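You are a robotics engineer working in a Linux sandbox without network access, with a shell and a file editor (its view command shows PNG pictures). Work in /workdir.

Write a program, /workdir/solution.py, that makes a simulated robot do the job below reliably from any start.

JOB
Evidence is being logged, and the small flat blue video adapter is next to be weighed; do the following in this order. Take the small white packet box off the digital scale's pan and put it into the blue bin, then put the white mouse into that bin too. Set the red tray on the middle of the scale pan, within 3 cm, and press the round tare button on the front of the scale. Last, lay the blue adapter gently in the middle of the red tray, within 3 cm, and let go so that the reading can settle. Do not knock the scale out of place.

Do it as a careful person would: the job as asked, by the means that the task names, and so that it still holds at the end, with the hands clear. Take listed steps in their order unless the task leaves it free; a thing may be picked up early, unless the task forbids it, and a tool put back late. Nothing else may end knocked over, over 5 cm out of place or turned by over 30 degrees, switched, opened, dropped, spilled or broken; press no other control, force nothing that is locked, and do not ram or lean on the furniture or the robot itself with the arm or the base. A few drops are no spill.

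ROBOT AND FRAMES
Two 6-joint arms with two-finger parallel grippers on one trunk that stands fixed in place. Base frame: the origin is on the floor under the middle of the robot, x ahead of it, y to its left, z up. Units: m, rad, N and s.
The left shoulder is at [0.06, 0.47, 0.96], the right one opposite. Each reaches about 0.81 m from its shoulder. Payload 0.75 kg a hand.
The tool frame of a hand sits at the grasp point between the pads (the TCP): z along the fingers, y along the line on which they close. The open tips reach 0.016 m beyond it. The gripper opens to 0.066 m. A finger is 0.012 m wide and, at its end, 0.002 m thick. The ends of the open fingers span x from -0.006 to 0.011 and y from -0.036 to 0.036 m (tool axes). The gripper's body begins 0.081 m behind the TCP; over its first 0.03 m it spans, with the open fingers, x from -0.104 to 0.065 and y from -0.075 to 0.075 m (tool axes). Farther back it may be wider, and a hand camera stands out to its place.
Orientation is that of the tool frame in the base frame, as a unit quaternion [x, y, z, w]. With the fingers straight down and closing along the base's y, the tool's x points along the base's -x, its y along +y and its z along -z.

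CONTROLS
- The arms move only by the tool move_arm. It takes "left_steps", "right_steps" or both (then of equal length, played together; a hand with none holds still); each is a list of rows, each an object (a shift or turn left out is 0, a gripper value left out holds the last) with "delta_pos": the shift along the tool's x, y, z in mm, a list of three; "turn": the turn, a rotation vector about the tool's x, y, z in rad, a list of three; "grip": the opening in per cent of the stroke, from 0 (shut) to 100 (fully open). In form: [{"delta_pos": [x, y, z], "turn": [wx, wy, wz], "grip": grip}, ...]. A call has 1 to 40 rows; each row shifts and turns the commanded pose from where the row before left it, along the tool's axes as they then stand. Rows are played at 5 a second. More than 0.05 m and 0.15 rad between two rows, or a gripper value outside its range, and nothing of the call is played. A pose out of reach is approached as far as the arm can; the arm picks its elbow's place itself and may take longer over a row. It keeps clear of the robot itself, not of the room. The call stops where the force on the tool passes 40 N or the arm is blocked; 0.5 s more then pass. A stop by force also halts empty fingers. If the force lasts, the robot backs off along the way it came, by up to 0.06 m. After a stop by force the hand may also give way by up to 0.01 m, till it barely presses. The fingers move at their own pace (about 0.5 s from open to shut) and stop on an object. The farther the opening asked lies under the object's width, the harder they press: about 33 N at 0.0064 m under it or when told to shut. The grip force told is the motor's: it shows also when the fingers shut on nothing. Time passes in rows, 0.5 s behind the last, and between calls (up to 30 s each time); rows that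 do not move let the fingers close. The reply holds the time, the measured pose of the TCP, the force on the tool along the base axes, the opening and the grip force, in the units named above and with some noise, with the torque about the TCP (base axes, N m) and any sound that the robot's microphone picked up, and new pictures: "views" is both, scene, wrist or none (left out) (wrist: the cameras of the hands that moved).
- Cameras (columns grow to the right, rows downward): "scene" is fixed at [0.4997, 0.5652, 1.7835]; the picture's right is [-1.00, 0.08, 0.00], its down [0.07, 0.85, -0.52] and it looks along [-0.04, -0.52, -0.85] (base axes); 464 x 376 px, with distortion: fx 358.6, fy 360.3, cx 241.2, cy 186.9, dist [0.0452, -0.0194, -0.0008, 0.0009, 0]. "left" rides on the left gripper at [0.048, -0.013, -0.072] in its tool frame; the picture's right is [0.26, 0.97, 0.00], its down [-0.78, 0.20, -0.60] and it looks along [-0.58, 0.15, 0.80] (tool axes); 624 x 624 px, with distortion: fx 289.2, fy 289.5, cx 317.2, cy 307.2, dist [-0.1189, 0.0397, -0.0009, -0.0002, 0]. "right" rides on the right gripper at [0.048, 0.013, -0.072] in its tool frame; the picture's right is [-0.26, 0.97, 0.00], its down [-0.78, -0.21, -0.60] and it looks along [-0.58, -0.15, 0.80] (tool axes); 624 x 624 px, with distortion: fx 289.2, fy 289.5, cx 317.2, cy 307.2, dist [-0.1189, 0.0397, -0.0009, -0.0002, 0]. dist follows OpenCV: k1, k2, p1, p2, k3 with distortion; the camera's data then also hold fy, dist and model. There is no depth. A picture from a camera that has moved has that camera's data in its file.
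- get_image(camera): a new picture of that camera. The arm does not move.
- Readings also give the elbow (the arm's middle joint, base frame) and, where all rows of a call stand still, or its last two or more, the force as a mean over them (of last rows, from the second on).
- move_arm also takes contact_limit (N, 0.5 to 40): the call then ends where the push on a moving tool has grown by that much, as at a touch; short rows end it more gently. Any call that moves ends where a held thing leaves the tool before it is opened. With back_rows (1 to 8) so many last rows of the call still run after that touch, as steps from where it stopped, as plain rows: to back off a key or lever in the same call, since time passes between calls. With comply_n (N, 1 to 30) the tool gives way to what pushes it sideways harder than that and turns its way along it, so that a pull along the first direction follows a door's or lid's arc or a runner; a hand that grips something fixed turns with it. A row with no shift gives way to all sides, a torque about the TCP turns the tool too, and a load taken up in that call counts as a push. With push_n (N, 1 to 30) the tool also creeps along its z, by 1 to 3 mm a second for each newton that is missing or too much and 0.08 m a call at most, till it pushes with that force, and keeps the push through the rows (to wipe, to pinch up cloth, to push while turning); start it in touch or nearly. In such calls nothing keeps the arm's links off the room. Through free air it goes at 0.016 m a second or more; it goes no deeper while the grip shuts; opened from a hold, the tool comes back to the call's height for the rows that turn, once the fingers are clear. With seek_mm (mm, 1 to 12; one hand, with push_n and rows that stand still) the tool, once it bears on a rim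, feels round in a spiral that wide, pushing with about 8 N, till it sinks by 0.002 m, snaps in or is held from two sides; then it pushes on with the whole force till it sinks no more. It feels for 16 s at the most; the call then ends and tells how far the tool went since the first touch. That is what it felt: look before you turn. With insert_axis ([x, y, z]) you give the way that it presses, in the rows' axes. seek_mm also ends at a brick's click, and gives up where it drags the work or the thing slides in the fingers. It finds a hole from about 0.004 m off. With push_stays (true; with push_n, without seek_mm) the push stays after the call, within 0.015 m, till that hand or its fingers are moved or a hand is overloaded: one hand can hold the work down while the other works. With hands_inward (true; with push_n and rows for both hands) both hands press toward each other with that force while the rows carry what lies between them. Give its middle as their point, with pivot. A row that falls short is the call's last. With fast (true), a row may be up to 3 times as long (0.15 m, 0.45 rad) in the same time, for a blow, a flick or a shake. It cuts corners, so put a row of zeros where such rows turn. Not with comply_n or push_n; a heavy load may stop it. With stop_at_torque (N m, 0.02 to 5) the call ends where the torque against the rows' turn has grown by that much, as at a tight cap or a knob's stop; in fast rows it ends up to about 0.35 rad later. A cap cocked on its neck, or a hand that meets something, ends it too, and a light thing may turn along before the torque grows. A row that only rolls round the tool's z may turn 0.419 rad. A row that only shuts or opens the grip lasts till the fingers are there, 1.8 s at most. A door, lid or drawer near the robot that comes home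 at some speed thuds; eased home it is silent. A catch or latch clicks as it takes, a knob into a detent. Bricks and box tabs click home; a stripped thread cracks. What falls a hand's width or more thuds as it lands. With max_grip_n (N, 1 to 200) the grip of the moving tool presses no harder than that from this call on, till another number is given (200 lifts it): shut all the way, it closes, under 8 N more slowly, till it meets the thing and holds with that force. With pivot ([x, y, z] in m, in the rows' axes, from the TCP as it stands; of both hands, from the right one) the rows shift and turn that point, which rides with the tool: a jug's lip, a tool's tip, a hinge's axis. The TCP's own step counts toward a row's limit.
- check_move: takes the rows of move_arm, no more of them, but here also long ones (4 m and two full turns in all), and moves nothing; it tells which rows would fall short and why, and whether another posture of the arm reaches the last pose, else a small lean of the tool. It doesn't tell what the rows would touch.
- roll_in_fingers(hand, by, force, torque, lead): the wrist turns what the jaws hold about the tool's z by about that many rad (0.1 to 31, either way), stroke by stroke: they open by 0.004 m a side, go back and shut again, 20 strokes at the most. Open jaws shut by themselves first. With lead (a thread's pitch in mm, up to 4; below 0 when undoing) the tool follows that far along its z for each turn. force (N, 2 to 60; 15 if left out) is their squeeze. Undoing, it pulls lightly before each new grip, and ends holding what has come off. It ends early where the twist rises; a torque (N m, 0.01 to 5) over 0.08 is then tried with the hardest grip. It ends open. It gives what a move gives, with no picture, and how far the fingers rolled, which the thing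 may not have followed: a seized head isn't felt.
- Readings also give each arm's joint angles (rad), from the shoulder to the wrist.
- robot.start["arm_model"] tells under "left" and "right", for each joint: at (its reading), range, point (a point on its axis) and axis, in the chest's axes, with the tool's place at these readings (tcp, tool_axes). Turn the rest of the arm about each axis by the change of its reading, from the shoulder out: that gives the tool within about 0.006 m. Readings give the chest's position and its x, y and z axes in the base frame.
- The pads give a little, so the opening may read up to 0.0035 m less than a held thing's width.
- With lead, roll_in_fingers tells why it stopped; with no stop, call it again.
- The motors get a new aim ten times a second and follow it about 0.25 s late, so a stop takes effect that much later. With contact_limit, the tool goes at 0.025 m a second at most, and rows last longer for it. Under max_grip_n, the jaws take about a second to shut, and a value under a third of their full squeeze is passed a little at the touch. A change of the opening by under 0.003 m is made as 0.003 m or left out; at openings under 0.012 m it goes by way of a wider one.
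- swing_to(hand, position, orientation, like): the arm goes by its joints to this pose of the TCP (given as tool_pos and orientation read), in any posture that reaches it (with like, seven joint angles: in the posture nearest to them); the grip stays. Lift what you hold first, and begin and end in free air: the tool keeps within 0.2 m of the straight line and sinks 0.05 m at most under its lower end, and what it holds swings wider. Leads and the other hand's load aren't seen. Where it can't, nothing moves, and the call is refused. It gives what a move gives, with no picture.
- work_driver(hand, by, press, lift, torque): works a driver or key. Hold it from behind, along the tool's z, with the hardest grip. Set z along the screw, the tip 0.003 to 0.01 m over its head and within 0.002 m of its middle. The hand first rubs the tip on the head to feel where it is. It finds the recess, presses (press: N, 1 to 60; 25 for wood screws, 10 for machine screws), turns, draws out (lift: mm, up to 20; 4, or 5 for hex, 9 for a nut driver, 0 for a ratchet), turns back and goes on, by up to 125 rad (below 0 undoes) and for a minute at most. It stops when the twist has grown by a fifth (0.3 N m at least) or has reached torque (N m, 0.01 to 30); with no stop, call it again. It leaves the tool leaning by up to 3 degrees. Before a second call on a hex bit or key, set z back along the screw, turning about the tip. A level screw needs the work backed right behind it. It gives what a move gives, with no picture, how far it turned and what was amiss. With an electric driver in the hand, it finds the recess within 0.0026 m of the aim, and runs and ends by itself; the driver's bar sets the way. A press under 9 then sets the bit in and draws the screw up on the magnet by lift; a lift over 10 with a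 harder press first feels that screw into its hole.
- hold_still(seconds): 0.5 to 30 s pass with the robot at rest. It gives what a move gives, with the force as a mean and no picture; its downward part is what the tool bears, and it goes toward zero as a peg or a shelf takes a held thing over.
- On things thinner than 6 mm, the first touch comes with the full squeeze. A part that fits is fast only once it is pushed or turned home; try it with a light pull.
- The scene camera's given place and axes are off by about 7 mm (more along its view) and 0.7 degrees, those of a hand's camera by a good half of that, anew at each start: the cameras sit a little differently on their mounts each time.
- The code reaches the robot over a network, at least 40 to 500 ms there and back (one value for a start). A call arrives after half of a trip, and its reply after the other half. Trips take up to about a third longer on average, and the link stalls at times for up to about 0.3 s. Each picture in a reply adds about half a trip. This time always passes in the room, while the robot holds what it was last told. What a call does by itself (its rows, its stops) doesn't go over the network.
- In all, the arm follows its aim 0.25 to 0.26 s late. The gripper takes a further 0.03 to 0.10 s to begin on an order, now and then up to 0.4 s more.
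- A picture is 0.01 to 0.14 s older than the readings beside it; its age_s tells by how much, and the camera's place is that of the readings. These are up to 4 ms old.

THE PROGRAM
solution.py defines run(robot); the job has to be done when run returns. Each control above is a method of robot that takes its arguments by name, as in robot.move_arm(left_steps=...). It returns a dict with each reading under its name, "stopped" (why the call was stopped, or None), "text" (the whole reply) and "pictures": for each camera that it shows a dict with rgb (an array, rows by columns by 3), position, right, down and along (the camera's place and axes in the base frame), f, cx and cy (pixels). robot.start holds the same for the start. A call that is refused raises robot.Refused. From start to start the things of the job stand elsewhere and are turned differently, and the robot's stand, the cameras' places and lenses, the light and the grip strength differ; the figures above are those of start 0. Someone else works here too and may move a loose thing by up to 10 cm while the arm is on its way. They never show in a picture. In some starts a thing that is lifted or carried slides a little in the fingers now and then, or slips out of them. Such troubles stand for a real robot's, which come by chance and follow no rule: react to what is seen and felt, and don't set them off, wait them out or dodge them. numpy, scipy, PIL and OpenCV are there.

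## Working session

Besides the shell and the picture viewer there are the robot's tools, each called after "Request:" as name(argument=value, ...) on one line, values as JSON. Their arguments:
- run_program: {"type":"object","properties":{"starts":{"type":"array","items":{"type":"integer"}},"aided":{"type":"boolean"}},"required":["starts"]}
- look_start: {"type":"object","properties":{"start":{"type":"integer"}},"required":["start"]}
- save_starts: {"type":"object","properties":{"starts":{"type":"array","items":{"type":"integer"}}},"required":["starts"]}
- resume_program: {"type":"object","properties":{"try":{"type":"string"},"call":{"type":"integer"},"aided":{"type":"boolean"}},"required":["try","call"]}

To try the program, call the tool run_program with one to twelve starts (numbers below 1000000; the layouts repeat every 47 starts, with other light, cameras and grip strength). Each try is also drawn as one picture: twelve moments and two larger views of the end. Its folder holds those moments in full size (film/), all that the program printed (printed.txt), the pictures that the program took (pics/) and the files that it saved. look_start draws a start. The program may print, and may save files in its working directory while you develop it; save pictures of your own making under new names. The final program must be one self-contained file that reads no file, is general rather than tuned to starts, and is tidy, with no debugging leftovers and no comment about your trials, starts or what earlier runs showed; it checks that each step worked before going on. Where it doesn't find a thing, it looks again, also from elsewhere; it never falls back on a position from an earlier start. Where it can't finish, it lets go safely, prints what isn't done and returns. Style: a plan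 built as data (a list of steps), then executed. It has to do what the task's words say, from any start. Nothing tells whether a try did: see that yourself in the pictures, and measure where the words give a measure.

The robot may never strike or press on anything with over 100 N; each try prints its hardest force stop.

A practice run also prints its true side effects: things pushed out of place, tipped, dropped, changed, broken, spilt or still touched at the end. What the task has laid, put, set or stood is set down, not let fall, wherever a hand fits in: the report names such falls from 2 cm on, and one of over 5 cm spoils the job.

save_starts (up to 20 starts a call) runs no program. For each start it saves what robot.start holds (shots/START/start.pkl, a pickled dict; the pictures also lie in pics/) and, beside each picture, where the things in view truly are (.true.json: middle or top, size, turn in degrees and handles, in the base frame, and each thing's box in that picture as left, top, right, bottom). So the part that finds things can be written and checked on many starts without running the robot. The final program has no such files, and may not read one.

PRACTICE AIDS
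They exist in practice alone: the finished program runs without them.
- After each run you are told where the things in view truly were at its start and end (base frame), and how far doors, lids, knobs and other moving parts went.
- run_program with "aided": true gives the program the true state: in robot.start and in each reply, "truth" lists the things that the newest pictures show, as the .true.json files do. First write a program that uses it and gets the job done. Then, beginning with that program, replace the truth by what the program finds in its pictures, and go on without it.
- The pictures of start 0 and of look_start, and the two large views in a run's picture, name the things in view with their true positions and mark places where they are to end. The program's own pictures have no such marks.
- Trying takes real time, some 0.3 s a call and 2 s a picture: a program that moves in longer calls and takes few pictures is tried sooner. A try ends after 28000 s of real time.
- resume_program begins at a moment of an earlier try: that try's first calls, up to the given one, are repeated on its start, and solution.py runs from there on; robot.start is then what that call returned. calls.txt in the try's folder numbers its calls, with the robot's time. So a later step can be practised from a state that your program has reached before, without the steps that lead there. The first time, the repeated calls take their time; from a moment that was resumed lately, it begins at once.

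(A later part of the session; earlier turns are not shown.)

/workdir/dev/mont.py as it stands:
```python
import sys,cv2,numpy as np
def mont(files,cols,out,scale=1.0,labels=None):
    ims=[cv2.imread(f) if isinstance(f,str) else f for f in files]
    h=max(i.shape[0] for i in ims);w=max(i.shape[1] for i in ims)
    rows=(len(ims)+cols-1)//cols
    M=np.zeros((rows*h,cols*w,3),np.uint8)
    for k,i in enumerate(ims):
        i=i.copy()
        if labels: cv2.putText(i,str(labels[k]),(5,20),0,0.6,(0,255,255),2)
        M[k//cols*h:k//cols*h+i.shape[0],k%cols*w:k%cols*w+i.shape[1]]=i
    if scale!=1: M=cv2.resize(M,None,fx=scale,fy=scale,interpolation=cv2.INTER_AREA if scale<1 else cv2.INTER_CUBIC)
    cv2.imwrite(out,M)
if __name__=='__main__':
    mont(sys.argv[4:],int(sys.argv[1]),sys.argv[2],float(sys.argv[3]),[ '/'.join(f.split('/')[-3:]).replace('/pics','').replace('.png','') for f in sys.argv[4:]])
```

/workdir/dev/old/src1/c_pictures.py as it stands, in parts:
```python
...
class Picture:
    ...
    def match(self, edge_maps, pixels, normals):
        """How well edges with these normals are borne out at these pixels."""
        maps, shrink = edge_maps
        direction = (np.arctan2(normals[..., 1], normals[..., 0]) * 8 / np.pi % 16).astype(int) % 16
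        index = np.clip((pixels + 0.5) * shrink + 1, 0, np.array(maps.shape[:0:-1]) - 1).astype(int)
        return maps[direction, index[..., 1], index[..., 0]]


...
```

Request:
run_program(starts=[0,2,23,31,45,7], aided=true)

```text
start 0: the program ran to its end; ended at 375 s after 124 calls; force stops 0; side effects: none; picture: runs/010_start0/film.png
truly, at the start (base frame, m): screen wipes box middle [0.56, 0.09, 1.0], turned 180.0 degrees; parts bin middle [0.63, -0.12, 0.885], turned -180.0 degrees; mouse middle [0.414, -0.161, 0.857], turned -63.0 degrees; reject tray middle [0.486, -0.307, 0.852], turned -180.0 degrees; parcel scale pan top [0.56, 0.16, 0.945], turned -90.0 degrees; parcel scale tare button middle [0.396, 0.1, 0.904], slid to -0.0 (shut 0.0, open 0.002); video adapter middle [0.557, 0.387, 0.848], turned 149.0 degrees; parcel scale middle [0.54, 0.16, 1.05], turned -90.0 degrees
truly, at the end (base frame, m): screen wipes box middle [0.65, -0.083, 0.899], turned 63.0 degrees; parts bin middle [0.638, -0.119, 0.885], turned -178.0 degrees; mouse middle [0.606, -0.157, 0.861], turned -177.0 degrees; reject tray middle [0.56, 0.155, 0.957], turned -118.0 degrees; parcel scale pan top [0.56, 0.16, 0.945], turned -90.0 degrees; parcel scale tare button middle [0.396, 0.1, 0.904], slid to -0.0 (shut 0.0, open 0.002); video adapter middle [0.559, 0.153, 0.956], turned -118.0 degrees; mouse middle [0.57, -0.55, 0.857], turned -95.0 degrees
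truly, parts that move: parcel scale tare button slides from 0 (shut) to 2 (open) mm: -0 at the start, -0 to 2 on the way, -0 at the end; second near repair desk laptop lid turns from 0 (shut) to 130 (open) degrees: -0 at the start, -0 to -0 on the way, -0 at the end
put the mouse into the bin: the mouse slipped out of the fingers

start 2: the program ran to its end; ended at 285 s after 105 calls; force stops 0; side effects: none; picture: runs/010_start2/film.png
truly, at the start (base frame, m): screen wipes box middle [0.51, 0.04, 1.0], turned 180.0 degrees; parts bin middle [0.601, -0.22, 0.885], turned -94.0 degrees; mouse middle [0.364, -0.139, 0.857], turned -71.0 degrees; reject tray middle [0.436, -0.385, 0.852], turned 180.0 degrees; parcel scale pan top [0.51, 0.11, 0.945], turned -90.0 degrees; parcel scale tare button middle [0.346, 0.05, 0.904], slid to -0.0 (shut 0.0, open 0.002); video adapter middle [0.43, 0.42, 0.848], turned 174.0 degrees; note pad middle [0.45, 0.7, 0.87], turned -160.0 degrees; second near repair desk laptop lid middle [0.57, 0.67, 0.864], turned to -0.0 degrees (shut 0.0, open 130.0); laptop middle [0.57, 0.67, 0.849], turned -176.0 degrees; parcel scale middle [0.49, 0.11, 1.05], turned -90.0 degrees; laptop power adapter middle [0.63, 0.66, 0.887], turned -172.0 degrees
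truly, at the end (base frame, m): screen wipes box middle [0.647, -0.235, 0.899], turned 175.0 degrees; parts bin middle [0.601, -0.22, 0.885], turned -94.0 degrees; mouse middle [0.558, -0.22, 0.861], turned -135.0 degrees; reject tray middle [0.511, 0.113, 0.957], turned 118.0 degrees; parcel scale pan top [0.51, 0.11, 0.945], turned -90.0 degrees; parcel scale tare button middle [0.346, 0.05, 0.904], slid to -0.0 (shut 0.0, open 0.002); video adapter middle [0.51, 0.113, 0.956], turned -62.0 degrees; note pad middle [0.45, 0.7, 0.87], turned -160.0 degrees; mouse middle [0.52, -0.6, 0.857], turned -95.0 degrees; second near repair desk laptop lid middle [0.57, 0.67, 0.864], turned to -0.0 degrees (shut 0.0, open 130.0); laptop middle [0.57, 0.67, 0.849], turned -176.0 degrees; laptop power adapter middle [0.63, 0.66, 0.887], turned -172.0 degrees
truly, parts that move: parcel scale tare button slides from 0 (shut) to 2 (open) mm: -0 at the start, -0 to 1.5 on the way, -0 at the end; second near repair desk laptop lid turns from 0 (shut) to 130 (open) degrees: -0 at the start, -0 to -0 on the way, -0 at the end
put the mouse into the bin: the mouse is not where it was

start 23: the program ran to its end; ended at 328 s after 120 calls; force stops 0; side effects: none; picture: runs/010_start23/film.png
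truly, at the start (base frame, m): screen wipes box middle [0.51, -0.06, 1.0], turned 180.0 degrees; parts bin middle [0.627, -0.335, 0.885], turned 176.0 degrees; mouse middle [0.462, -0.207, 0.857], turned 93.0 degrees; reject tray middle [0.439, -0.513, 0.852], turned 180.0 degrees; parcel scale pan top [0.51, 0.01, 0.945], turned -90.0 degrees; parcel scale tare button middle [0.346, -0.05, 0.904], slid to -0.0 (shut 0.0, open 0.002); video adapter middle [0.501, 0.298, 0.848], turned -95.0 degrees; parcel scale middle [0.49, 0.01, 1.05], turned -90.0 degrees
truly, at the end (base frame, m): screen wipes box middle [0.612, -0.294, 0.899], turned -176.0 degrees; parts bin middle [0.627, -0.335, 0.885], turned 176.0 degrees; mouse middle [0.639, -0.376, 0.861], turned 164.0 degrees; reject tray middle [0.51, 0.01, 0.957], turned -114.0 degrees; parcel scale pan top [0.51, 0.01, 0.945], turned -90.0 degrees; parcel scale tare button middle [0.346, -0.05, 0.904], slid to -0.0 (shut 0.0, open 0.002); video adapter middle [0.51, 0.009, 0.956], turned -113.0 degrees; second near repair desk laptop lid middle [0.57, 0.57, 0.864], turned to -0.0 degrees (shut 0.0, open 130.0)
truly, parts that move: parcel scale tare button slides from 0 (shut) to 2 (open) mm: -0 at the start, -0 to 2 on the way, -0 at the end; second near repair desk laptop lid turns from 0 (shut) to 130 (open) degrees: -0 at the start, -0 to -0 on the way, -0 at the end
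put the box into the bin: the bin is not where it was
put the mouse into the bin: the mouse is not where it was
put the mouse into the bin: the mouse is not where it was
put the adapter into the tray: the tray is not where it was

start 31: the program ran to its end; ended at 448 s after 143 calls; force stops 10, the hardest at 40 N; side effects: boxed was dropped, not set down; screen wipes box was let fall 10 cm into its place; picture: runs/010_start31/film.png
truly, at the start (base frame, m): screen wipes box middle [0.51, 0.24, 1.0], turned 180.0 degrees; parts bin middle [0.604, -0.054, 0.885], turned 5.0 degrees; mouse middle [0.367, 0.065, 0.857], turned 144.0 degrees; reject tray middle [0.401, -0.104, 0.852], turned 180.0 degrees; parcel scale pan top [0.51, 0.31, 0.945], turned -90.0 degrees; parcel scale tare button middle [0.346, 0.25, 0.904], slid to -0.0 (shut 0.0, open 0.002); video adapter middle [0.534, 0.514, 0.848], turned -109.0 degrees; parcel scale middle [0.49, 0.31, 1.05], turned -90.0 degrees; tied power cable middle [0.64, -0.6, 1.199], turned -175.0 degrees; mouse middle [0.52, -0.4, 0.857], turned -95.0 degrees; desktop computer middle [0.675, -0.6, 1.015], turned -90.0 degrees
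truly, at the end (base frame, m): screen wipes box middle [0.606, -0.104, 0.881], turned 94.0 degrees; parts bin middle [0.615, -0.08, 0.885], turned 9.0 degrees; mouse middle [0.564, -0.031, 0.942], turned 26.0 degrees; reject tray middle [0.514, 0.307, 0.957], turned 166.0 degrees; parcel scale pan top [0.51, 0.31, 0.945], turned -90.0 degrees; video adapter middle [0.516, 0.305, 0.956], turned 167.0 degrees; parcel scale middle [0.49, 0.31, 1.05], turned -90.0 degrees; mouse middle [0.52, -0.4, 0.857], turned -95.0 degrees; tied power cable middle [0.64, -0.6, 1.199], turned -175.0 degrees; desktop computer middle [0.675, -0.6, 1.015], turned -90.0 degrees
truly, parts that move: parcel scale tare button slides from 0 (shut) to 2 (open) mm: -0 at the start, -0 to 2 on the way, -0 at the end; second near repair desk laptop lid turns from 0 (shut) to 130 (open) degrees: -0 at the start, -0 to -0 on the way, -0 at the end
put the box into the bin: the bin is not where it was
put the mouse into the bin: the bin is not where it was

start 45: the program ran to its end; ended at 503 s after 165 calls; force stops 10, the hardest at 40 N; side effects: mouse was let fall 4 cm into its place; picture: runs/010_start45/film.png
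truly, at the start (base frame, m): screen wipes box middle [0.56, 0.19, 1.0], turned 180.0 degrees; parts bin middle [0.639, -0.016, 0.885], turned -100.0 degrees; mouse middle [0.389, 0.013, 0.857], turned -10.0 degrees; reject tray middle [0.484, -0.255, 0.852], turned 180.0 degrees; parcel scale pan top [0.56, 0.26, 0.945], turned -90.0 degrees; parcel scale tare button middle [0.397, 0.2, 0.904], slid to -0.0 (shut 0.0, open 0.002); video adapter middle [0.466, 0.465, 0.848], turned -165.0 degrees; parcel scale middle [0.54, 0.26, 1.05], turned -90.0 degrees
truly, at the end (base frame, m): screen wipes box middle [0.654, 0.016, 0.899], turned 162.0 degrees; parts bin middle [0.64, -0.02, 0.885], turned -99.0 degrees; mouse middle [0.58, -0.004, 0.861], turned 21.0 degrees; reject tray middle [0.561, 0.261, 0.957], turned -26.0 degrees; parcel scale pan top [0.56, 0.26, 0.945], turned -90.0 degrees; parcel scale tare button middle [0.397, 0.2, 0.904], slid to -0.0 (shut 0.0, open 0.002); video adapter middle [0.562, 0.259, 0.956], turned -27.0 degrees; mouse middle [0.57, -0.45, 0.857], turned -95.0 degrees; parcel scale middle [0.54, 0.26, 1.05], turned -90.0 degrees
truly, parts that move: parcel scale tare button slides from 0 (shut) to 2 (open) mm: -0 at the start, -0 to 2 on the way, -0 at the end; second near repair desk laptop lid turns from 0 (shut) to 130 (open) degrees: -0 at the start, -0 to -0 on the way, -0 at the end
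put the box into the bin: the left arm was stopped
put the mouse into the bin: the mouse is not where it was
put the mouse into the bin: the bin is not where it was
put the mouse into the bin: the left arm was stopped
put the adapter into the tray: the adapter slipped out of the fingers

start 7: the program ran to its end; ended at 475 s after 117 calls; force stops 2, the hardest at 40 N; side effects: brick was pushed out of place; picture: runs/010_start7/film.png
truly, at the start (base frame, m): screen wipes box middle [0.51, 0.04, 1.0], turned 180.0 degrees; parts bin middle [0.56, -0.179, 0.885], turned 94.0 degrees; mouse middle [0.372, -0.305, 0.857], turned -92.0 degrees; reject tray middle [0.435, -0.394, 0.852], turned 180.0 degrees; parcel scale pan top [0.51, 0.11, 0.945], turned -90.0 degrees; parcel scale tare button middle [0.346, 0.05, 0.904], slid to -0.0 (shut 0.0, open 0.002); video adapter middle [0.538, 0.392, 0.848], turned 94.0 degrees; note pad middle [0.45, 0.7, 0.87], turned -160.0 degrees; second near repair desk laptop lid middle [0.57, 0.67, 0.864], turned to -0.0 degrees (shut 0.0, open 130.0); laptop middle [0.57, 0.67, 0.849], turned -176.0 degrees; parcel scale middle [0.49, 0.11, 1.05], turned -90.0 degrees; laptop power adapter middle [0.63, 0.66, 0.887], turned -172.0 degrees
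truly, at the end (base frame, m): screen wipes box middle [0.533, -0.171, 0.899], turned -53.0 degrees; parts bin middle [0.568, -0.177, 0.885], turned 94.0 degrees; mouse middle [0.623, -0.197, 0.861], turned 9.0 degrees; reject tray middle [0.51, 0.112, 0.957], turned 117.0 degrees; parcel scale pan top [0.51, 0.11, 0.945], turned -90.0 degrees; parcel scale tare button middle [0.346, 0.05, 0.904], slid to -0.0 (shut 0.0, open 0.002); video adapter middle [0.538, 0.392, 0.848], turned 94.0 degrees; note pad middle [0.45, 0.7, 0.87], turned -160.0 degrees; mouse middle [0.52, -0.6, 0.857], turned -95.0 degrees; second near repair desk laptop lid middle [0.57, 0.67, 0.864], turned to -0.0 degrees (shut 0.0, open 130.0); laptop middle [0.57, 0.67, 0.849], turned -176.0 degrees
truly, parts that move: parcel scale tare button slides from 0 (shut) to 2 (open) mm: -0 at the start, -0 to -0 on the way, -0 at the end; second near repair desk laptop lid turns from 0 (shut) to 130 (open) degrees: -0 at the start, -0 to -0 on the way, -0 at the end
put the box into the bin: the bin is not where it was
put the box into the bin: the bin is not where it was
put the mouse into the bin: the bin is not where it was
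put the mouse into the bin: the mouse is not where it was
put the mouse into the bin: the mouse is not where it was
put the mouse into the bin: the mouse is not where it was
put the mouse into the bin: no hand gets at the mouse
put the mouse into the bin: no hand gets at the mouse
put the mouse into the bin: no hand gets at the mouse
put the mouse into the bin: no hand gets at the mouse
put the mouse into the bin: no hand gets at the mouse
not done: put the mouse into the bin; press the tare button; put the adapter into the tray; take the hands away
```

```bash
cd /workdir/runs; cat > ../dev/lg.sh <<'EOF'
#!/bin/bash
# compact log: lg.sh run from to
awk -v a=$2 -v b=$3 '{ if (match($0,/#[0-9]+/)) n=substr($0,RSTART+1,RLENGTH-1)+0; if (n>=a && n<=b) print }' /workdir/runs/$1/dbg.txt | sed -E 's/ \| [01]\? [0-9./]+//g; s/ \| [01] [0-9./]+//g; s/ \| [a-z]+\? [0-9./]+( \([^)]*\))?//g; s/  +/ /g; s/\(the readings are.*//; s/, ([-0-9])/,\1/g' | cut -c1-${4:-210}
EOF
chmod +x ../dev/lg.sh; ../dev/lg.sh 010_start31 0 62
```

```text
#0 look scene ['scale', 'box'] 2.0s | sca 0.99/1.0 (-10 -8 0 y0) | box 1.00/1.0 (-10 -10 0 y-1)
 #1 t5 l n8 to [0.3 0.48 1.12] err [-0.8 -1. -0.8] 0.3 F[9.2,-0.5,8.7] w66.0
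 #2 t8 r n8 to [ 0.31 -0.38 1.12] err [ 0.7 0.3 -1.8] 0.3 F[9.5,1.7,9.4] w66.0
#3 look scene [] 0.3s | sca 0.99/1.0 (-11 -8 0 y0) | box 1.00/1.0 (-11 -10 0 y-1)
#4 look right ['bin', 'tray', 'mouse'] 7.9s | bin 0.67/0.5 (29 -25 -0 y3) | tra 1.00/0.8 (27 -3 0 y-4) | mou 0.91/1.0 (40 6 1 y-8)
#5 look left ['adapter'] 2.2s | sca 0.97/0.9 (-6 -6 0 y0) | ada 0.99/1.0 (-8 -4 -0 y2)
plan [('l', 'box', 'bin')] cost 2.8 tilt 46 target [ 0.602 -0.038 0.845] lean 1 2.1s
 #6 t26 l n11 to [0.446 0.234 1.092] err [ 4.3 2.9 -3.1] 1.1 F[-9.8,8.8,-4.3] w66.0
 #7 t28 l n1 to [0.446 0.234 1.092] err [ 0. -0.8 0.1] 0.5 F[11.9,-9.6,4.8] w66.0
#8 look left ['box'] 2.0s | sca 0.93/0.5 (0 -5 0 y1) | box 1.00/1.0 (2 -6 0 y0) | bin 0.99/0.4 (18 -13 -0 y3)
 #9 t32 l n1 to [0.455 0.235 1.092] err [-0.5 1.2 0.9] 0.4 F[-1.6,1.0,-8.2] w66.0
 #10 t34 l n3 to [0.473 0.235 1.068] err [-2.3 -0.6 -3.2] 0.4 F[1.6,-2.8,6.6] w66.0
 #11 t36 l n1 to [0.473 0.235 1.068] err [ 0.7 -1.8 0.3] 0.1 F[-7.7,5.1,-1.9] w66.0
#12 look left ['box'] 2.3s | sca 0.92/0.5 (1 -5 0 y1) | box 0.97/0.9 (3 -5 0 y0) | bin 0.96/0.3 (17 -11 -0 y3)
 #13 t40 l n1 to [0.478 0.235 1.062] err [ 0.5 1.3 -0.1] 0.3 F[1.0,-2.2,8.1] w66.0
 #14 t43 l n7 to [0.494 0.235 1.04 ] err [-2.1 0.3 -1.8] 0.5 F[-5.7,3.8,0.9] w66.0
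 #15 t44 l n1 to [0.494 0.235 1.04 ] err [1.3 0.9 0.8] 0.3 F[-12.8,6.6,-2.9] w66.0
 #16 grip 0 -> 49.3 force 12.2
 #17 t49 l n5 to [0.475 0.236 1.069] err [-0.4 0.5 -0.5] 0.3 F[0.5,1.6,-11.3] w49.3
#18 look left [] 0.4s | sca 0.90/0.4 (1 -5 0 y1) | box 1.00/0.7 (4 -5 0 y0 t1/0) | bin 0.93/0.3 (16 -11 -0 y2)
plan [('l', 'box', 'bin'), ('l', 'mouse', 'bin')] cost 73.1 tilt 90 target [ 0.586 -0.065 0.857] lean 8 5.6s
 #19 t62 l n23 to [ 0.563 -0.008 1.045] err [ 0.4 2.1 -4.7] 1.0 F[-26.5,17.9,-7.3] w49.3
#20 look scene ['bin'] 2.5s | sca 0.99/1.0 (2 -3 -0 y1) | box 1.00/0.5 (3 -5 -1 y1 t7/8) | bin 0.79/0.6 (-24 9 0 y88) | tra 1.00/0.2 (13 4 1 y-2) | mou! 0.37/0.3 (23 12 1 y-7) | ada 1.00/1.0 (-0 -2 -0 y1)
#21 look left ['bin'] 0.7s | box 1.00/0.8 (3 -4 0 y1 t9/9) | bin! 0.03/0.2 (-25 9 0 y88)
SETBACK the bin is not where it was
plan [('l', 'box', 'bin'), ('l', 'mouse', 'bin')] cost 44.5 tilt 90 target [ 0.553 -0.065 0.845] lean 1 6.1s
 #22 t76 l n10 to [ 0.534 -0.04 1.039] err [-2.9 0.5 1.3] 0.6 F[-22.6,23.4,-10.8] w49.3
#23 look scene ['bin'] 1.9s | sca 0.99/1.0 (2 -1 -0 y1) | box 1.00/0.7 (4 -3 -0 y1 t0/1) | bin 0.65/0.7 (-24 10 0 y88) | tra 0.64/0.3 (13 2 1 y-2) | mou 0.69/0.7 (16 12 1 y-7) | ada 1.00/1.0 (0 -1 -0 y1)
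#24 look left ['bin'] 0.6s | box 1.00/0.8 (5 -3 0 y1 t0/1) | bin! 0.13/0.2 (-24 10 0 y88)
 #25 t82 l n4 to [ 0.54 -0.045 1. ] err [ 0.9 -0.3 24.4] 2.5 F[-3.3,4.1,11.8] w49.3
 #26 t84 l n1 to [ 0.54 -0.045 1. ] err [ 3.7 1.1 22.5] 2.7 F[5.2,-3.2,17.5] w49.6
 #27 t86 l n1 to [ 0.54 -0.045 1. ] err [ 3.5 5.1 12.6] 1.1 F[7.9,-2.6,19.4] w50.8
 #28 t87 l n1 to [ 0.54 -0.045 1. ] err [2.6 4.4 6.4] 0.8 F[-2.2,9.9,14.8] w50.5
 #29 t89 l n4 to [ 0.543 -0.05 0.96 ] err [ -7.2 -3.8 -10. ] 1.1 F[9.1,-5.7,16.4] w50.8
 #30 t91 l n1 to [ 0.543 -0.05 0.96 ] err [ -9.1 -2.2 -19.3] 2.5 F[-13.0,11.9,-1.9] w50.2
 #31 t92 l n1 to [ 0.543 -0.05 0.96 ] err [ 0.2 2.1 -8.7] 1.2 F[-10.0,9.5,-6.7] w50.2
 #32 t94 l n1 to [ 0.543 -0.05 0.96 ] err [ 1.9 1.3 -4.9] 0.6 F[-1.3,2.1,-5.7] w50.2
#33 look left [] 0.6s | box! 0.33/0.8 (7 -11 -83 y4 t1/4) | bin! 0.09/0.3 (-23 12 0 y87)
 #34 t96 l n1 to [ 0.544 -0.051 0.952] err [-1.7 -0.5 -3.5] 0.6 F[22.9,-22.8,1.1] w50.2
 #35 t99 l n8 to [ 0.545 -0.052 0.934] err [-1.1 -2.4 10.9] 1.1 F[-7.2,6.6,9.2] w49.3 touch
 #36 grip 62 -> 62.3 force 0.1
 #37 t104 l n10 to [ 0.534 -0.042 1.045] err [ 0.2 -1.6 1.7] 0.5 F[2.9,-4.7,-5.0] w62.3
#38 look left ['box'] 5.3s | box 0.71/1.0 (20 -22 18 y28 t0/90) | bin 1.00/0.4 (4 -2 -0 y1)
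plan [('l', 'mouse', 'bin')] cost 40.3 tilt 39 target [ 0.546 -0.024 0.861] lean 22 2.1s
plan [('r', 'mouse', 'bin')] cost 43.6 tilt 30 target [ 0.551 -0.04 0.859] lean 22 2.1s
plan [('l', 'mouse', 'scale'), ('r', 'mouse', 'bin')] cost 72.3 tilt 22 target [0.447 0.199 0.95 ] lean 4 7.8s
plan [('r', 'mouse', 'scale'), ('l', 'mouse', 'bin')] cost 58.0 tilt 41 target [0.453 0.196 0.967] lean 28 7.4s
 #39 t135 l n18 to [0.359 0.05 0.914] err [-1.1 -1.3 -0.3] 0.9 F[-9.3,23.9,-2.4] w66.0
#40 look left ['mouse'] 5.3s | sca 0.89/0.7 (3 -0 -0 y0) | mou 0.90/1.0 (3 -2 2 y0)
 #41 t143 l n4 to [0.346 0.036 0.914] err [-0.3 1.1 -0.4] 0.3 F[-9.8,27.9,-2.9] w66.0
 #42 t145 l n3 to [0.355 0.046 0.888] err [-0.4 -0.2 1.9] 0.4 F[10.9,-28.1,-1.5] w66.0
#43 look left ['mouse'] 6.4s | sca 0.97/0.6 (3 -0 -0 y0) | mou 0.92/1.0 (3 -2 2 y-0)
 #44 t153 l n1 to [0.358 0.049 0.882] err [-0.5 0.1 -0.9] 0.1 F[10.2,-27.0,-1.9] w66.0
 #45 t156 l n7 to [0.367 0.059 0.857] err [-0.6 -0.2 -0.4] 0.3 F[2.1,-6.6,4.6] w66.0
 #46 grip 0 -> 60.8 force 22.5
 #47 t160 l n5 to [0.356 0.047 0.887] err [0.7 1.2 0.6] 0.3 F[-1.5,4.7,-9.0] w60.8
#48 look left [] 0.6s | sca 0.97/0.5 (3 -0 -0 y0) | mou 0.78/1.0 (3 -2 1 y-0 t1/0)
plan [('l', 'mouse', 'bin')] cost 41.5 tilt 90 target [0.568 0.01 0.86 ] lean 23 1.8s
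 #49 t169 l n26 to [0.553 0.028 0.977] err [ 0.6 2.8 -3.4] 0.7 F[-8.9,7.1,0.3] w60.8
#50 look scene ['bin'] 1.3s | sca 0.99/1.0 (2 0 0 y0) | box 0.81/0.9 (21 -23 18 y27 t0/90) | bin! 0.44/0.7 (5 -1 -0 y0) | ada 1.00/1.0 (2 0 -0 y1)
#51 look left ['bin'] 0.4s | box 0.65/0.7 (21 -22 18 y27 t0/90) | mou 0.84/1.0 (5 1 -0 y-0 t22/22)
SETBACK the bin is not where it was
 #52 t180 l n28 to [0.3 0.48 1.12] err [-1.3 1.2 2. ] 0.6 F[1.8,-1.6,-9.5] w60.5
 #53 t184 r n13 to [ 0.518 -0.128 1.035] err [-0.3 -0.5 -1.8] 0.5 F[-18.6,-15.5,-7.6] w66.0
#54 look right ['bin'] 4.2s | box 0.65/0.9 (20 -24 18 y26 t0/90) | tra 0.95/0.3 (11 9 0 y-1) | bin 0.99/0.8 (13 9 0 y-0)
plan [('l', 'mouse', 'bin')] cost 37.8 tilt 90 target [ 0.553 -0.012 0.863] lean 21 1.6s
 #55 t197 l n28 to [ 0.54 -0.004 0.98 ] err [-1.3 1.6 -5.7] 1.0 F[-23.8,25.6,-8.6] w60.5
#56 look scene ['bin'] 1.2s | sca 0.99/1.0 (2 -0 -0 y0) | box 0.88/1.0 (20 -24 18 y26 t0/90) | mou! 0.48/0.3 (1 -2 1 y-1 t21/24) | ada 1.00/1.0 (1 0 -0 y0) | bin! 0.35/0.7 (13 9 0 y-0)
#57 look left ['bin'] 3.3s | tra 0.71/0.3 (10 7 0 y-1) | mou 0.82/1.0 (7 5 1 y-1 t21/24) | bin 0.87/0.5 (8 6 0 y-0)
 #58 t205 l n4 to [ 0.542 -0.014 0.941] err [ 2.8 1.5 15.4] 1.5 F[5.7,-3.6,16.0] w60.5
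 #59 t206 l n1 to [ 0.542 -0.014 0.941] err [ 3.3 0.5 15.3] 1.5 F[-16.5,22.6,9.2] w60.5
 #60 t208 l n1 to [ 0.542 -0.014 0.941] err [ 3. -1.1 15.4] 1.9 F[-18.2,23.3,12.9] w60.5
 #61 t209 l n1 to [ 0.542 -0.014 0.941] err [ 0.2 -1.5 15.2] 1.5 F[-7.3,11.9,19.8] w60.8
 #62 STOP ['stopped in row 3 (left hand): the force on the tool passed its limit at 40 N 
```

View /workdir/runs/010_start31/film.png

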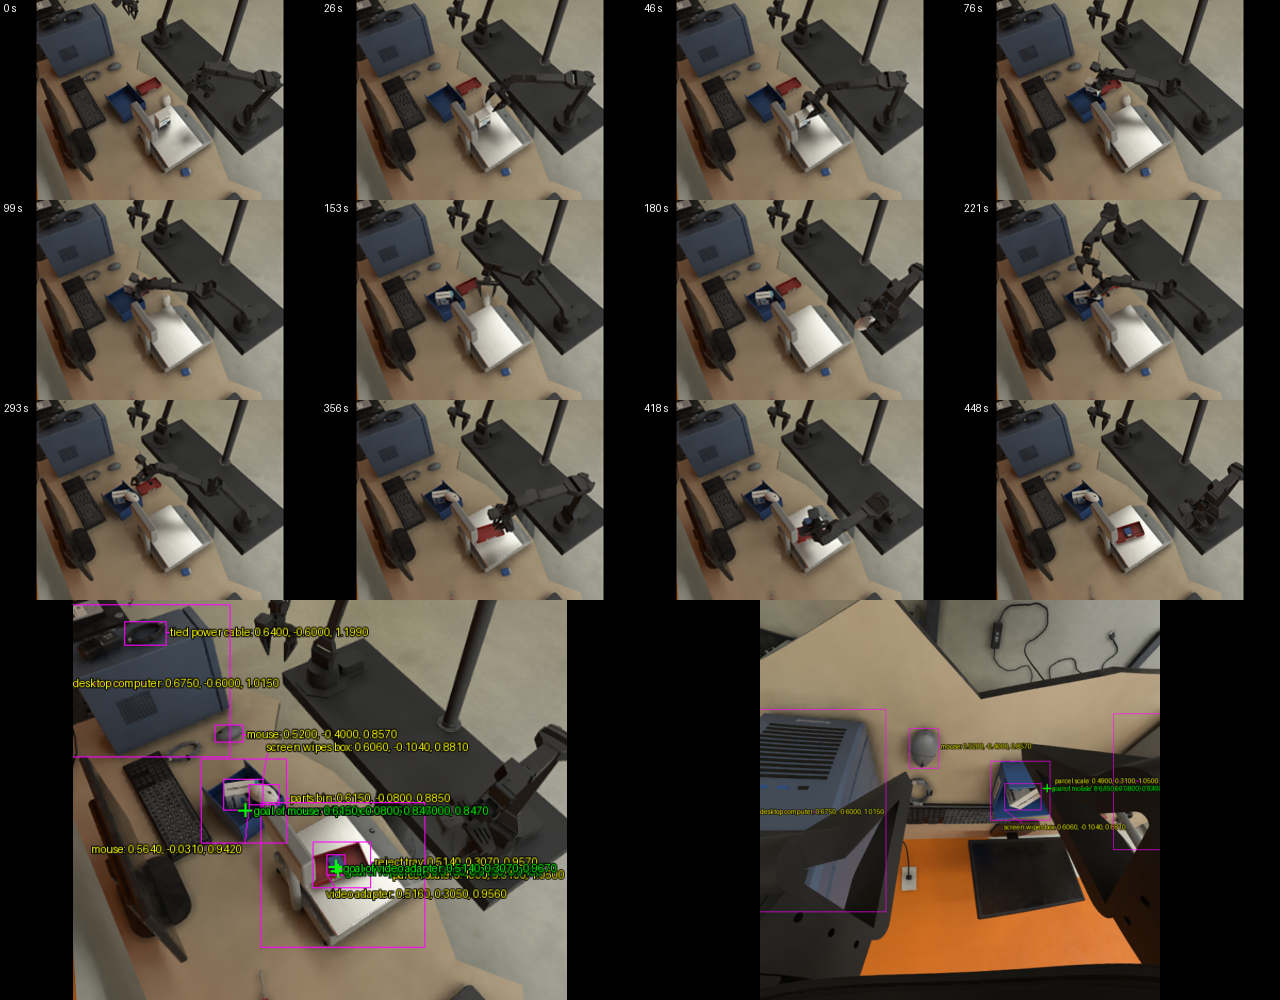

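```bash
cd /workdir/runs/010_start31; python3 - <<'EOF'
import sys;sys.path.insert(0,'/workdir/dev')
from mont import *
a=[cv2.resize(cv2.imread(f'v{n:03d}.jpg')[100:308,100:308],(624,624),interpolation=cv2.INTER_CUBIC) for n in (3,20,50)]
mont(a+[f'v{n:03d}.jpg' for n in (4,8,21)],3,'/workdir/dev/m1.png',0.8,[3,20,50,4,8,21])
EOF
cd ..; ../dev/lg.sh 010_start45 0 100 170 | grep -v " n1 "
```

```text
#0 look scene ['scale', 'box'] 2.7s | sca 0.99/1.0 (3 -4 -0 y-0) | box 1.00/1.0 (2 -5 -0 y-1)
 #1 t6 l n10 to [0.3 0.48 1.12] err [ 1.6 0.4 -1.1] 0.4 F[10.0,-0.2,10.0] w66.0
 #2 t10 r n13 to [ 0.31 -0.38 1.12] err [-1.3 0.9 -2. ] 0.5 F[10.3,4.3,9.5] w66.0
#3 look scene [] 0.3s | sca 0.99/1.0 (3 -5 -0 y-0) | box 1.00/1.0 (2 -6 -0 y-1)
#4 look right ['bin', 'tray', 'mouse'] 6.5s | bin 1.00/0.4 (22 7 -0 y-0) | tra 1.00/1.0 (8 2 1 y-1) | mou 0.97/1.0 (13 8 1 y-179)
#5 look left ['adapter'] 1.5s | sca 0.95/0.6 (2 -2 0 y-0) | ada 1.00/1.0 (3 -1 -0 y-1)
plan [('l', 'box', 'bin')] cost 1.9 tilt 47 target [ 0.618 -0.006 0.845] lean 1 1.9s
 #6 t27 l n14 to [0.504 0.188 1.082] err [ 0.4 3.1 -0.3] 0.5 F[-10.8,11.3,-5.8] w66.0
#7 look left ['box'] 2.7s | sca 0.98/0.5 (8 4 -0 y0) | box 1.00/1.0 (8 4 0 y-1) | bin 0.85/0.4 (14 1 -0 y-0)
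 #9 t34 l n3 to [0.533 0.195 1.061] err [-0.1 -0.2 0.5] 0.3 F[-15.6,10.8,-5.5] w66.0
#10 look left ['box'] 2.1s | sca 0.96/0.5 (8 4 -0 y0) | box 1.00/0.9 (7 4 0 y-0) | bin 0.99/0.3 (13 1 -0 y-0)
 #15 t45 l n8 to [0.558 0.194 1.038] err [-0.6 -0.7 3.3] 0.5 F[-15.9,9.7,-3.6] w66.0
 #17 grip 0 -> 49.1 force 12.8
 #18 t51 l n5 to [0.532 0.194 1.063] err [ 0.1 0.1 -5.3] 0.6 F[17.6,-12.5,1.5] w49.1
#19 look left [] 0.4s | sca 0.96/0.4 (8 4 -0 y0) | box 0.99/0.8 (8 5 0 y0 t0/1) | bin 0.99/0.3 (13 1 0 y-0)
plan [('l', 'box', 'bin'), ('l', 'mouse', 'bin')] cost 49.8 tilt 90 target [0.661 0.024 0.848] lean 5 5.5s
 #20 t62 l n15 to [0.579 0.046 1.014] err [-1. 0.3 2.2] 0.3 F[4.2,-4.4,7.4] w49.1
#21 look scene ['bin'] 1.0s | sca 0.99/1.0 (6 3 0 y-0) | box 1.00/0.7 (6 3 1 y-1 t5/5) | bin 0.63/0.4 (12 2 -0 y-1) | mou 0.92/0.7 (7 6 1 y-180) | ada 1.00/1.0 (6 4 -0 y-
#22 look left ['bin'] 0.4s | box 0.99/0.8 (7 4 2 y-1 t5/5) | bin 0.95/0.3 (12 1 -0 y-1)
 #23 t67 l n4 to [0.604 0.038 0.985] err [0.9 2.2 0.4] 0.2 F[-23.1,21.7,-5.1] w49.1
 #24 t69 l n4 to [0.63 0.029 0.956] err [-0.4 -1.2 -0.7] 0.4 F[-28.2,26.6,-4.2] w49.1
#25 look left [] 0.6s | box 1.00/0.8 (6 4 1 y-0 t5/5)
 #27 t75 l n9 to [0.644 0.026 0.935] err [ 0.3 -0.7 6. ] 0.4 F[-27.1,25.3,-1.8] w49.1 touch
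 #28 grip 62 -> 62.1 force 0.1
 #29 STOP ['stopped in row 3 (left hand): the force on the tool passed its limit at 40 N 
 #30 STOP ['stopped in row 4 (left hand): the force on the tool passed its limit at 40 N 
 #31 STOP ['stopped in row 3 (left hand): the force on the tool passed its limit at 40 N 
 #32 STOP ['stopped in row 3 (left hand): the force on the tool passed its limit at 40 N 
SETBACK the left arm was stopped
plan [('l', 'mouse', 'bin')] cost 19.5 tilt 9 target [ 0.604 -0.045 0.875] lean 39 2.3s
plan [('r', 'mouse', 'bin')] cost 36.4 tilt 48 target [ 0.579 -0.06 0.861] lean 20 2.3s
plan [('l', 'mouse', 'scale'), ('r', 'mouse', 'bin')] cost 37.7 tilt 5 target [0.5 0.163 0.948] lean 5 7.6s
plan [('r', 'mouse', 'scale'), ('l', 'mouse', 'bin')] cost 34.0 tilt 37 target [0.491 0.162 0.969] lean 32 7.1s
 #33 t109 l n24 to [0.398 0.033 0.922] err [ 2.7 -0.1 5.6] 1.4 F[4.5,-5.0,6.9] w66.0
#34 look left ['mouse'] 5.3s | tra 0.93/0.7 (5 -1 0 y2) | mou 0.95/1.0 (8 2 1 y-0)
SETBACK the mouse is not where it was
plan [('l', 'mouse', 'bin')] cost 21.4 tilt 11 target [ 0.592 -0.037 0.877] lean 36 2.3s
plan [('r', 'mouse', 'bin')] cost 34.8 tilt 11 target [ 0.591 -0.061 0.863] lean 22 2.1s
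plan [('l', 'mouse', 'scale'), ('r', 'mouse', 'bin')] cost 38.7 tilt 1 target [0.496 0.165 0.949] lean 5 7.1s
plan [('r', 'mouse', 'scale'), ('l', 'mouse', 'bin')] cost 22.8 tilt 43 target [0.508 0.161 0.962] lean 21 6.7s
 #35 t135 l n2 to [0.397 0.011 0.923] err [-0.7 -0.7 0.9] 0.3 F[-19.8,23.5,-6.1] w66.0
#36 look left ['mouse'] 5.3s | tra 0.84/0.6 (6 -0 0 y2) | mou 0.93/1.0 (9 1 1 y0)
 #38 t144 l n3 to [0.397 0.011 0.893] err [ 0.2 1.4 -0.5] 0.2 F[2.9,-5.6,6.9] w66.0
#39 look left ['mouse'] 8.2s | tra 0.89/0.6 (6 -1 1 y1) | mou 0.92/1.0 (9 2 1 y1)
 #41 t157 l n7 to [0.397 0.012 0.858] err [ 1.4 -1.7 2.7] 0.1 F[5.2,-5.4,6.9] w66.0
 #42 grip 0 -> 60.3 force 24.5
 #43 t161 l n5 to [0.4 0.009 0.895] err [-0.4 0.5 -1.2] 0.2 F[-1.6,1.9,-10.6] w60.3
#44 look left [] 0.4s | tra 0.86/0.6 (6 -1 1 y1) | mou 0.65/0.9 (9 3 1 y-1 t3/0)
plan [('l', 'mouse', 'bin')] cost 19.4 tilt 90 target [ 0.592 -0.038 0.873] lean 36 1.6s
 #45 t170 l n22 to [ 0.572 -0.022 0.993] err [-1.3 -0.5 0.4] 0.7 F[-25.2,27.6,-8.0] w60.3
#46 look scene ['bin'] 1.5s | sca 0.99/1.0 (5 3 -0 y-0) | box 1.00/0.4 (6 0 0 y-1) | bin 0.76/0.5 (22 -43 -0 y110) | mou 0.97/0.6 (3 6 1 y-2 t37/34) | ada 1.00/1.0 (5 4 -
#47 look left ['bin'] 4.9s | box 0.99/0.7 (6 2 0 y-1) | bin! 0.07/0.3 (22 -43 -0 y110) | tra 1.00/0.4 (5 -1 0 y0) | mou 0.85/1.0 (2 5 2 y-1 t38/34)
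SETBACK the bin is not where it was
plan [('l', 'mouse', 'bin')] cost 61.4 tilt 90 target [ 0.591 -0.017 0.863] lean 34 1.5s
 #48 STOP ['stopped in row 3 (left hand): the force on the tool passed its limit at 40 N 
 #49 STOP ['stopped in row 3 (left hand): the force on the tool passed its limit at 40 N 
 #50 STOP ['stopped in row 12 (left hand): the force on the tool passed its limit at 40 N 
 #51 STOP ['stopped in row 4 (left hand): the force on the tool passed its limit at 40 N 
SETBACK the left arm was stopped
plan [('l', 'mouse', 'bin')] cost 61.7 tilt 90 target [ 0.587 -0.009 0.872] lean 33 1.7s
 #52 STOP ['stopped in row 4 (left hand): the force on the tool passed its limit at 40 N 
 #53 t193 l n4 to [0.532 0.017 0.974] err [3.2 1.3 6.3] 0.5 F[25.7,-23.6,3.0] w60.3
#54 look scene ['bin'] 0.9s | sca 0.99/1.0 (5 3 -0 y-0) | box 1.00/0.5 (5 1 0 y-1) | bin 0.73/0.6 (10 -37 0 y103) | mou 1.00/0.4 (3 4 3 y-1 t34/32) | ada 1.00/1.0 (4 4 -0
#55 look left ['bin'] 1.2s | box 1.00/0.7 (5 2 0 y-1) | bin! 0.27/0.5 (10 -37 0 y103) | mou 0.86/1.0 (4 5 3 y-1 t33/32)
 #56 t199 l n4 to [0.544 0.021 0.941] err [-1.3 -2.3 3.8] 0.5 F[4.2,-5.4,7.1] w60.3
 #57 t201 l n4 to [0.563 0.009 0.907] err [ 2.1 -0.5 8.7] 1.1 F[-22.9,20.0,0.5] w60.3
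#61 look left [] 3.0s | box 0.97/0.5 (6 2 -0 y-1) | bin! 0.21/0.5 (11 -37 0 y103) | tra! 0.00/0.2 (5 -1 0 y0) | mou! 0.35/0.9 (5 8 1 y-0 t34/28)
 #62 t210 l n2 to [0.567 0.007 0.901] err [-0.8 1. 15. ] 1.1 F[-13.7,15.3,23.0] w60.3
 #66 STOP ['stopped in row 4 (left hand): the force on the tool passed its limit at 40 N 
 #67 t221 l n16 to [0.572 0.004 0.885] err [ 2.7 -3.7 28.4] 2.9 F[-23.2,20.2,3.2] w60.3 touch
 #68 grip 66 -> 66.0 force 0.0
 #69 t226 l n10 to [0.53 0.03 0.998] err [-1. 2.1 11.9] 1.4 F[20.3,-17.7,1.5] w66.0
#70 look left ['mouse'] 6.1s | box 0.96/0.9 (4 5 0 y-2) | bin 0.77/0.7 (7 2 -0 y-0) | mou! 0.26/0.6 (-4 10 1 y-15)
#71 look scene ['mouse'] 1.2s | sca 0.99/1.0 (4 3 -0 y-0) | box 1.00/0.5 (4 5 0 y-2) | bin 0.66/0.5 (7 3 -0 y-0) | mou 0.84/0.4 (2 4 1 y-15) | ada 1.00/1.0 (3 5 -0 y-1)
plan [('r', 'tray', 'scale'), ('l', 'tray', 'scale')] cost 10.7 tilt 54 target [0.519 0.201 0.949] lean 3 8.2s
 #72 t248 l n19 to [0.3 0.48 1.12] err [-6.5 2. 3.1] 2.2 F[1.9,-2.3,-9.2] w66.0
 #73 t252 r n11 to [ 0.42 -0.218 0.928] err [ 4.5 -2.8 -4.7] 1.1 F[-6.7,-10.6,2.9] w32.0
#75 look right ['tray'] 3.9s | bin 1.00/0.3 (7 4 -0 y-0) | tra 0.90/1.0 (1 0 0 y-0)
 #77 t261 r n3 to [ 0.421 -0.217 0.898] err [-0.8 1.7 0.7] 0.1 F[-1.1,-0.3,4.2] w32.0
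#78 look right ['tray'] 2.4s | bin 1.00/0.3 (6 4 0 y0) | tra 0.87/0.9 (2 -0 0 y-0)
 #80 t269 r n8 to [ 0.425 -0.217 0.863] err [0.4 0. 3.2] 0.8 F[1.1,0.8,9.7] w32.2
 #84 grip 0 -> 2.9 force 27.8
 #85 t278 r n5 to [ 0.42 -0.215 0.9 ] err [ -6.6 0.3 -11.7] 2.3 F[0.5,0.0,-10.1] w2.1
#86 look right [] 0.6s | bin 0.99/0.3 (6 3 -0 y1) | tra 1.00/0.4 (4 1 -2 y-1 t3/3)
plan [('r', 'tray', 'scale'), ('l', 'tray', 'scale')] cost 4.4 tilt 90 target [0.517 0.198 0.95 ] lean 3 8.6s
 #87 t294 r n24 to [0.45 0.124 1.07 ] err [ 1.6 -0.4 0.6] 0.8 F[-22.3,-26.0,-10.6] w2.1
#88 look scene ['scale'] 0.8s | sca 1.00/1.0 (4 3 -0 y-0) | box 1.00/0.5 (5 3 0 y-2) | bin 0.77/0.4 (6 3 -0 y0) | tra 0.88/0.9 (3 -1 -4 y0 t5/4) | mou 0.75/0.2 (2 3 1 y-1
#89 look right ['scale'] 0.6s | sca 0.97/0.2 (3 2 -0 y-0) | tra 0.94/0.4 (4 3 0 y0 t5/4)
 #90 t299 r n4 to [0.456 0.137 1.03 ] err [ 0.3 -1.5 1.3] 0.2 F[4.8,5.6,6.3] w2.1
 #91 t301 r n4 to [0.461 0.148 0.991] err [-0.2 -0.4 0.2] 0.4 F[-20.9,-26.6,-4.4] w2.1
#92 look right [] 0.5s | tra 1.00/0.4 (3 2 0 y-0 t3/3)
 #94 t307 r n8 to [0.462 0.152 0.966] err [0.1 0.3 6.5] 0.4 F[-3.4,-5.5,6.2] w2.1 touch
 #95 grip 16 -> 16.1 force 0.1
 #96 t312 r n11 to [0.45 0.124 1.069] err [-0.6 -0.9 5.9] 0.5 F[20.3,25.7,5.4] w16.1
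#97 look right ['tray'] 3.2s | sca 0.96/0.4 (3 2 -0 y-0) | tra 0.86/0.8 (3 1 1 y-1)
plan [('l', 'tray', 'scale')] cost 0.1 tilt 0 target [0.562 0.261 0.945] lean 0 2.8s
 #98 t324 r n20 to [ 0.31 -0.38 1.12] err [ 1.4 3.3 -5.1] 1.1 F[8.8,4.8,5.4] w65.8
 #99 t329 l n18 to [0.483 0.209 1.035] err [-3. -5.4 2.7] 1.3 F[-22.9,14.5,-11.3] w32.2
#100 look left ['tray'] 3.7s | tra 0.97/0.8 (3 2 1 y1)
```

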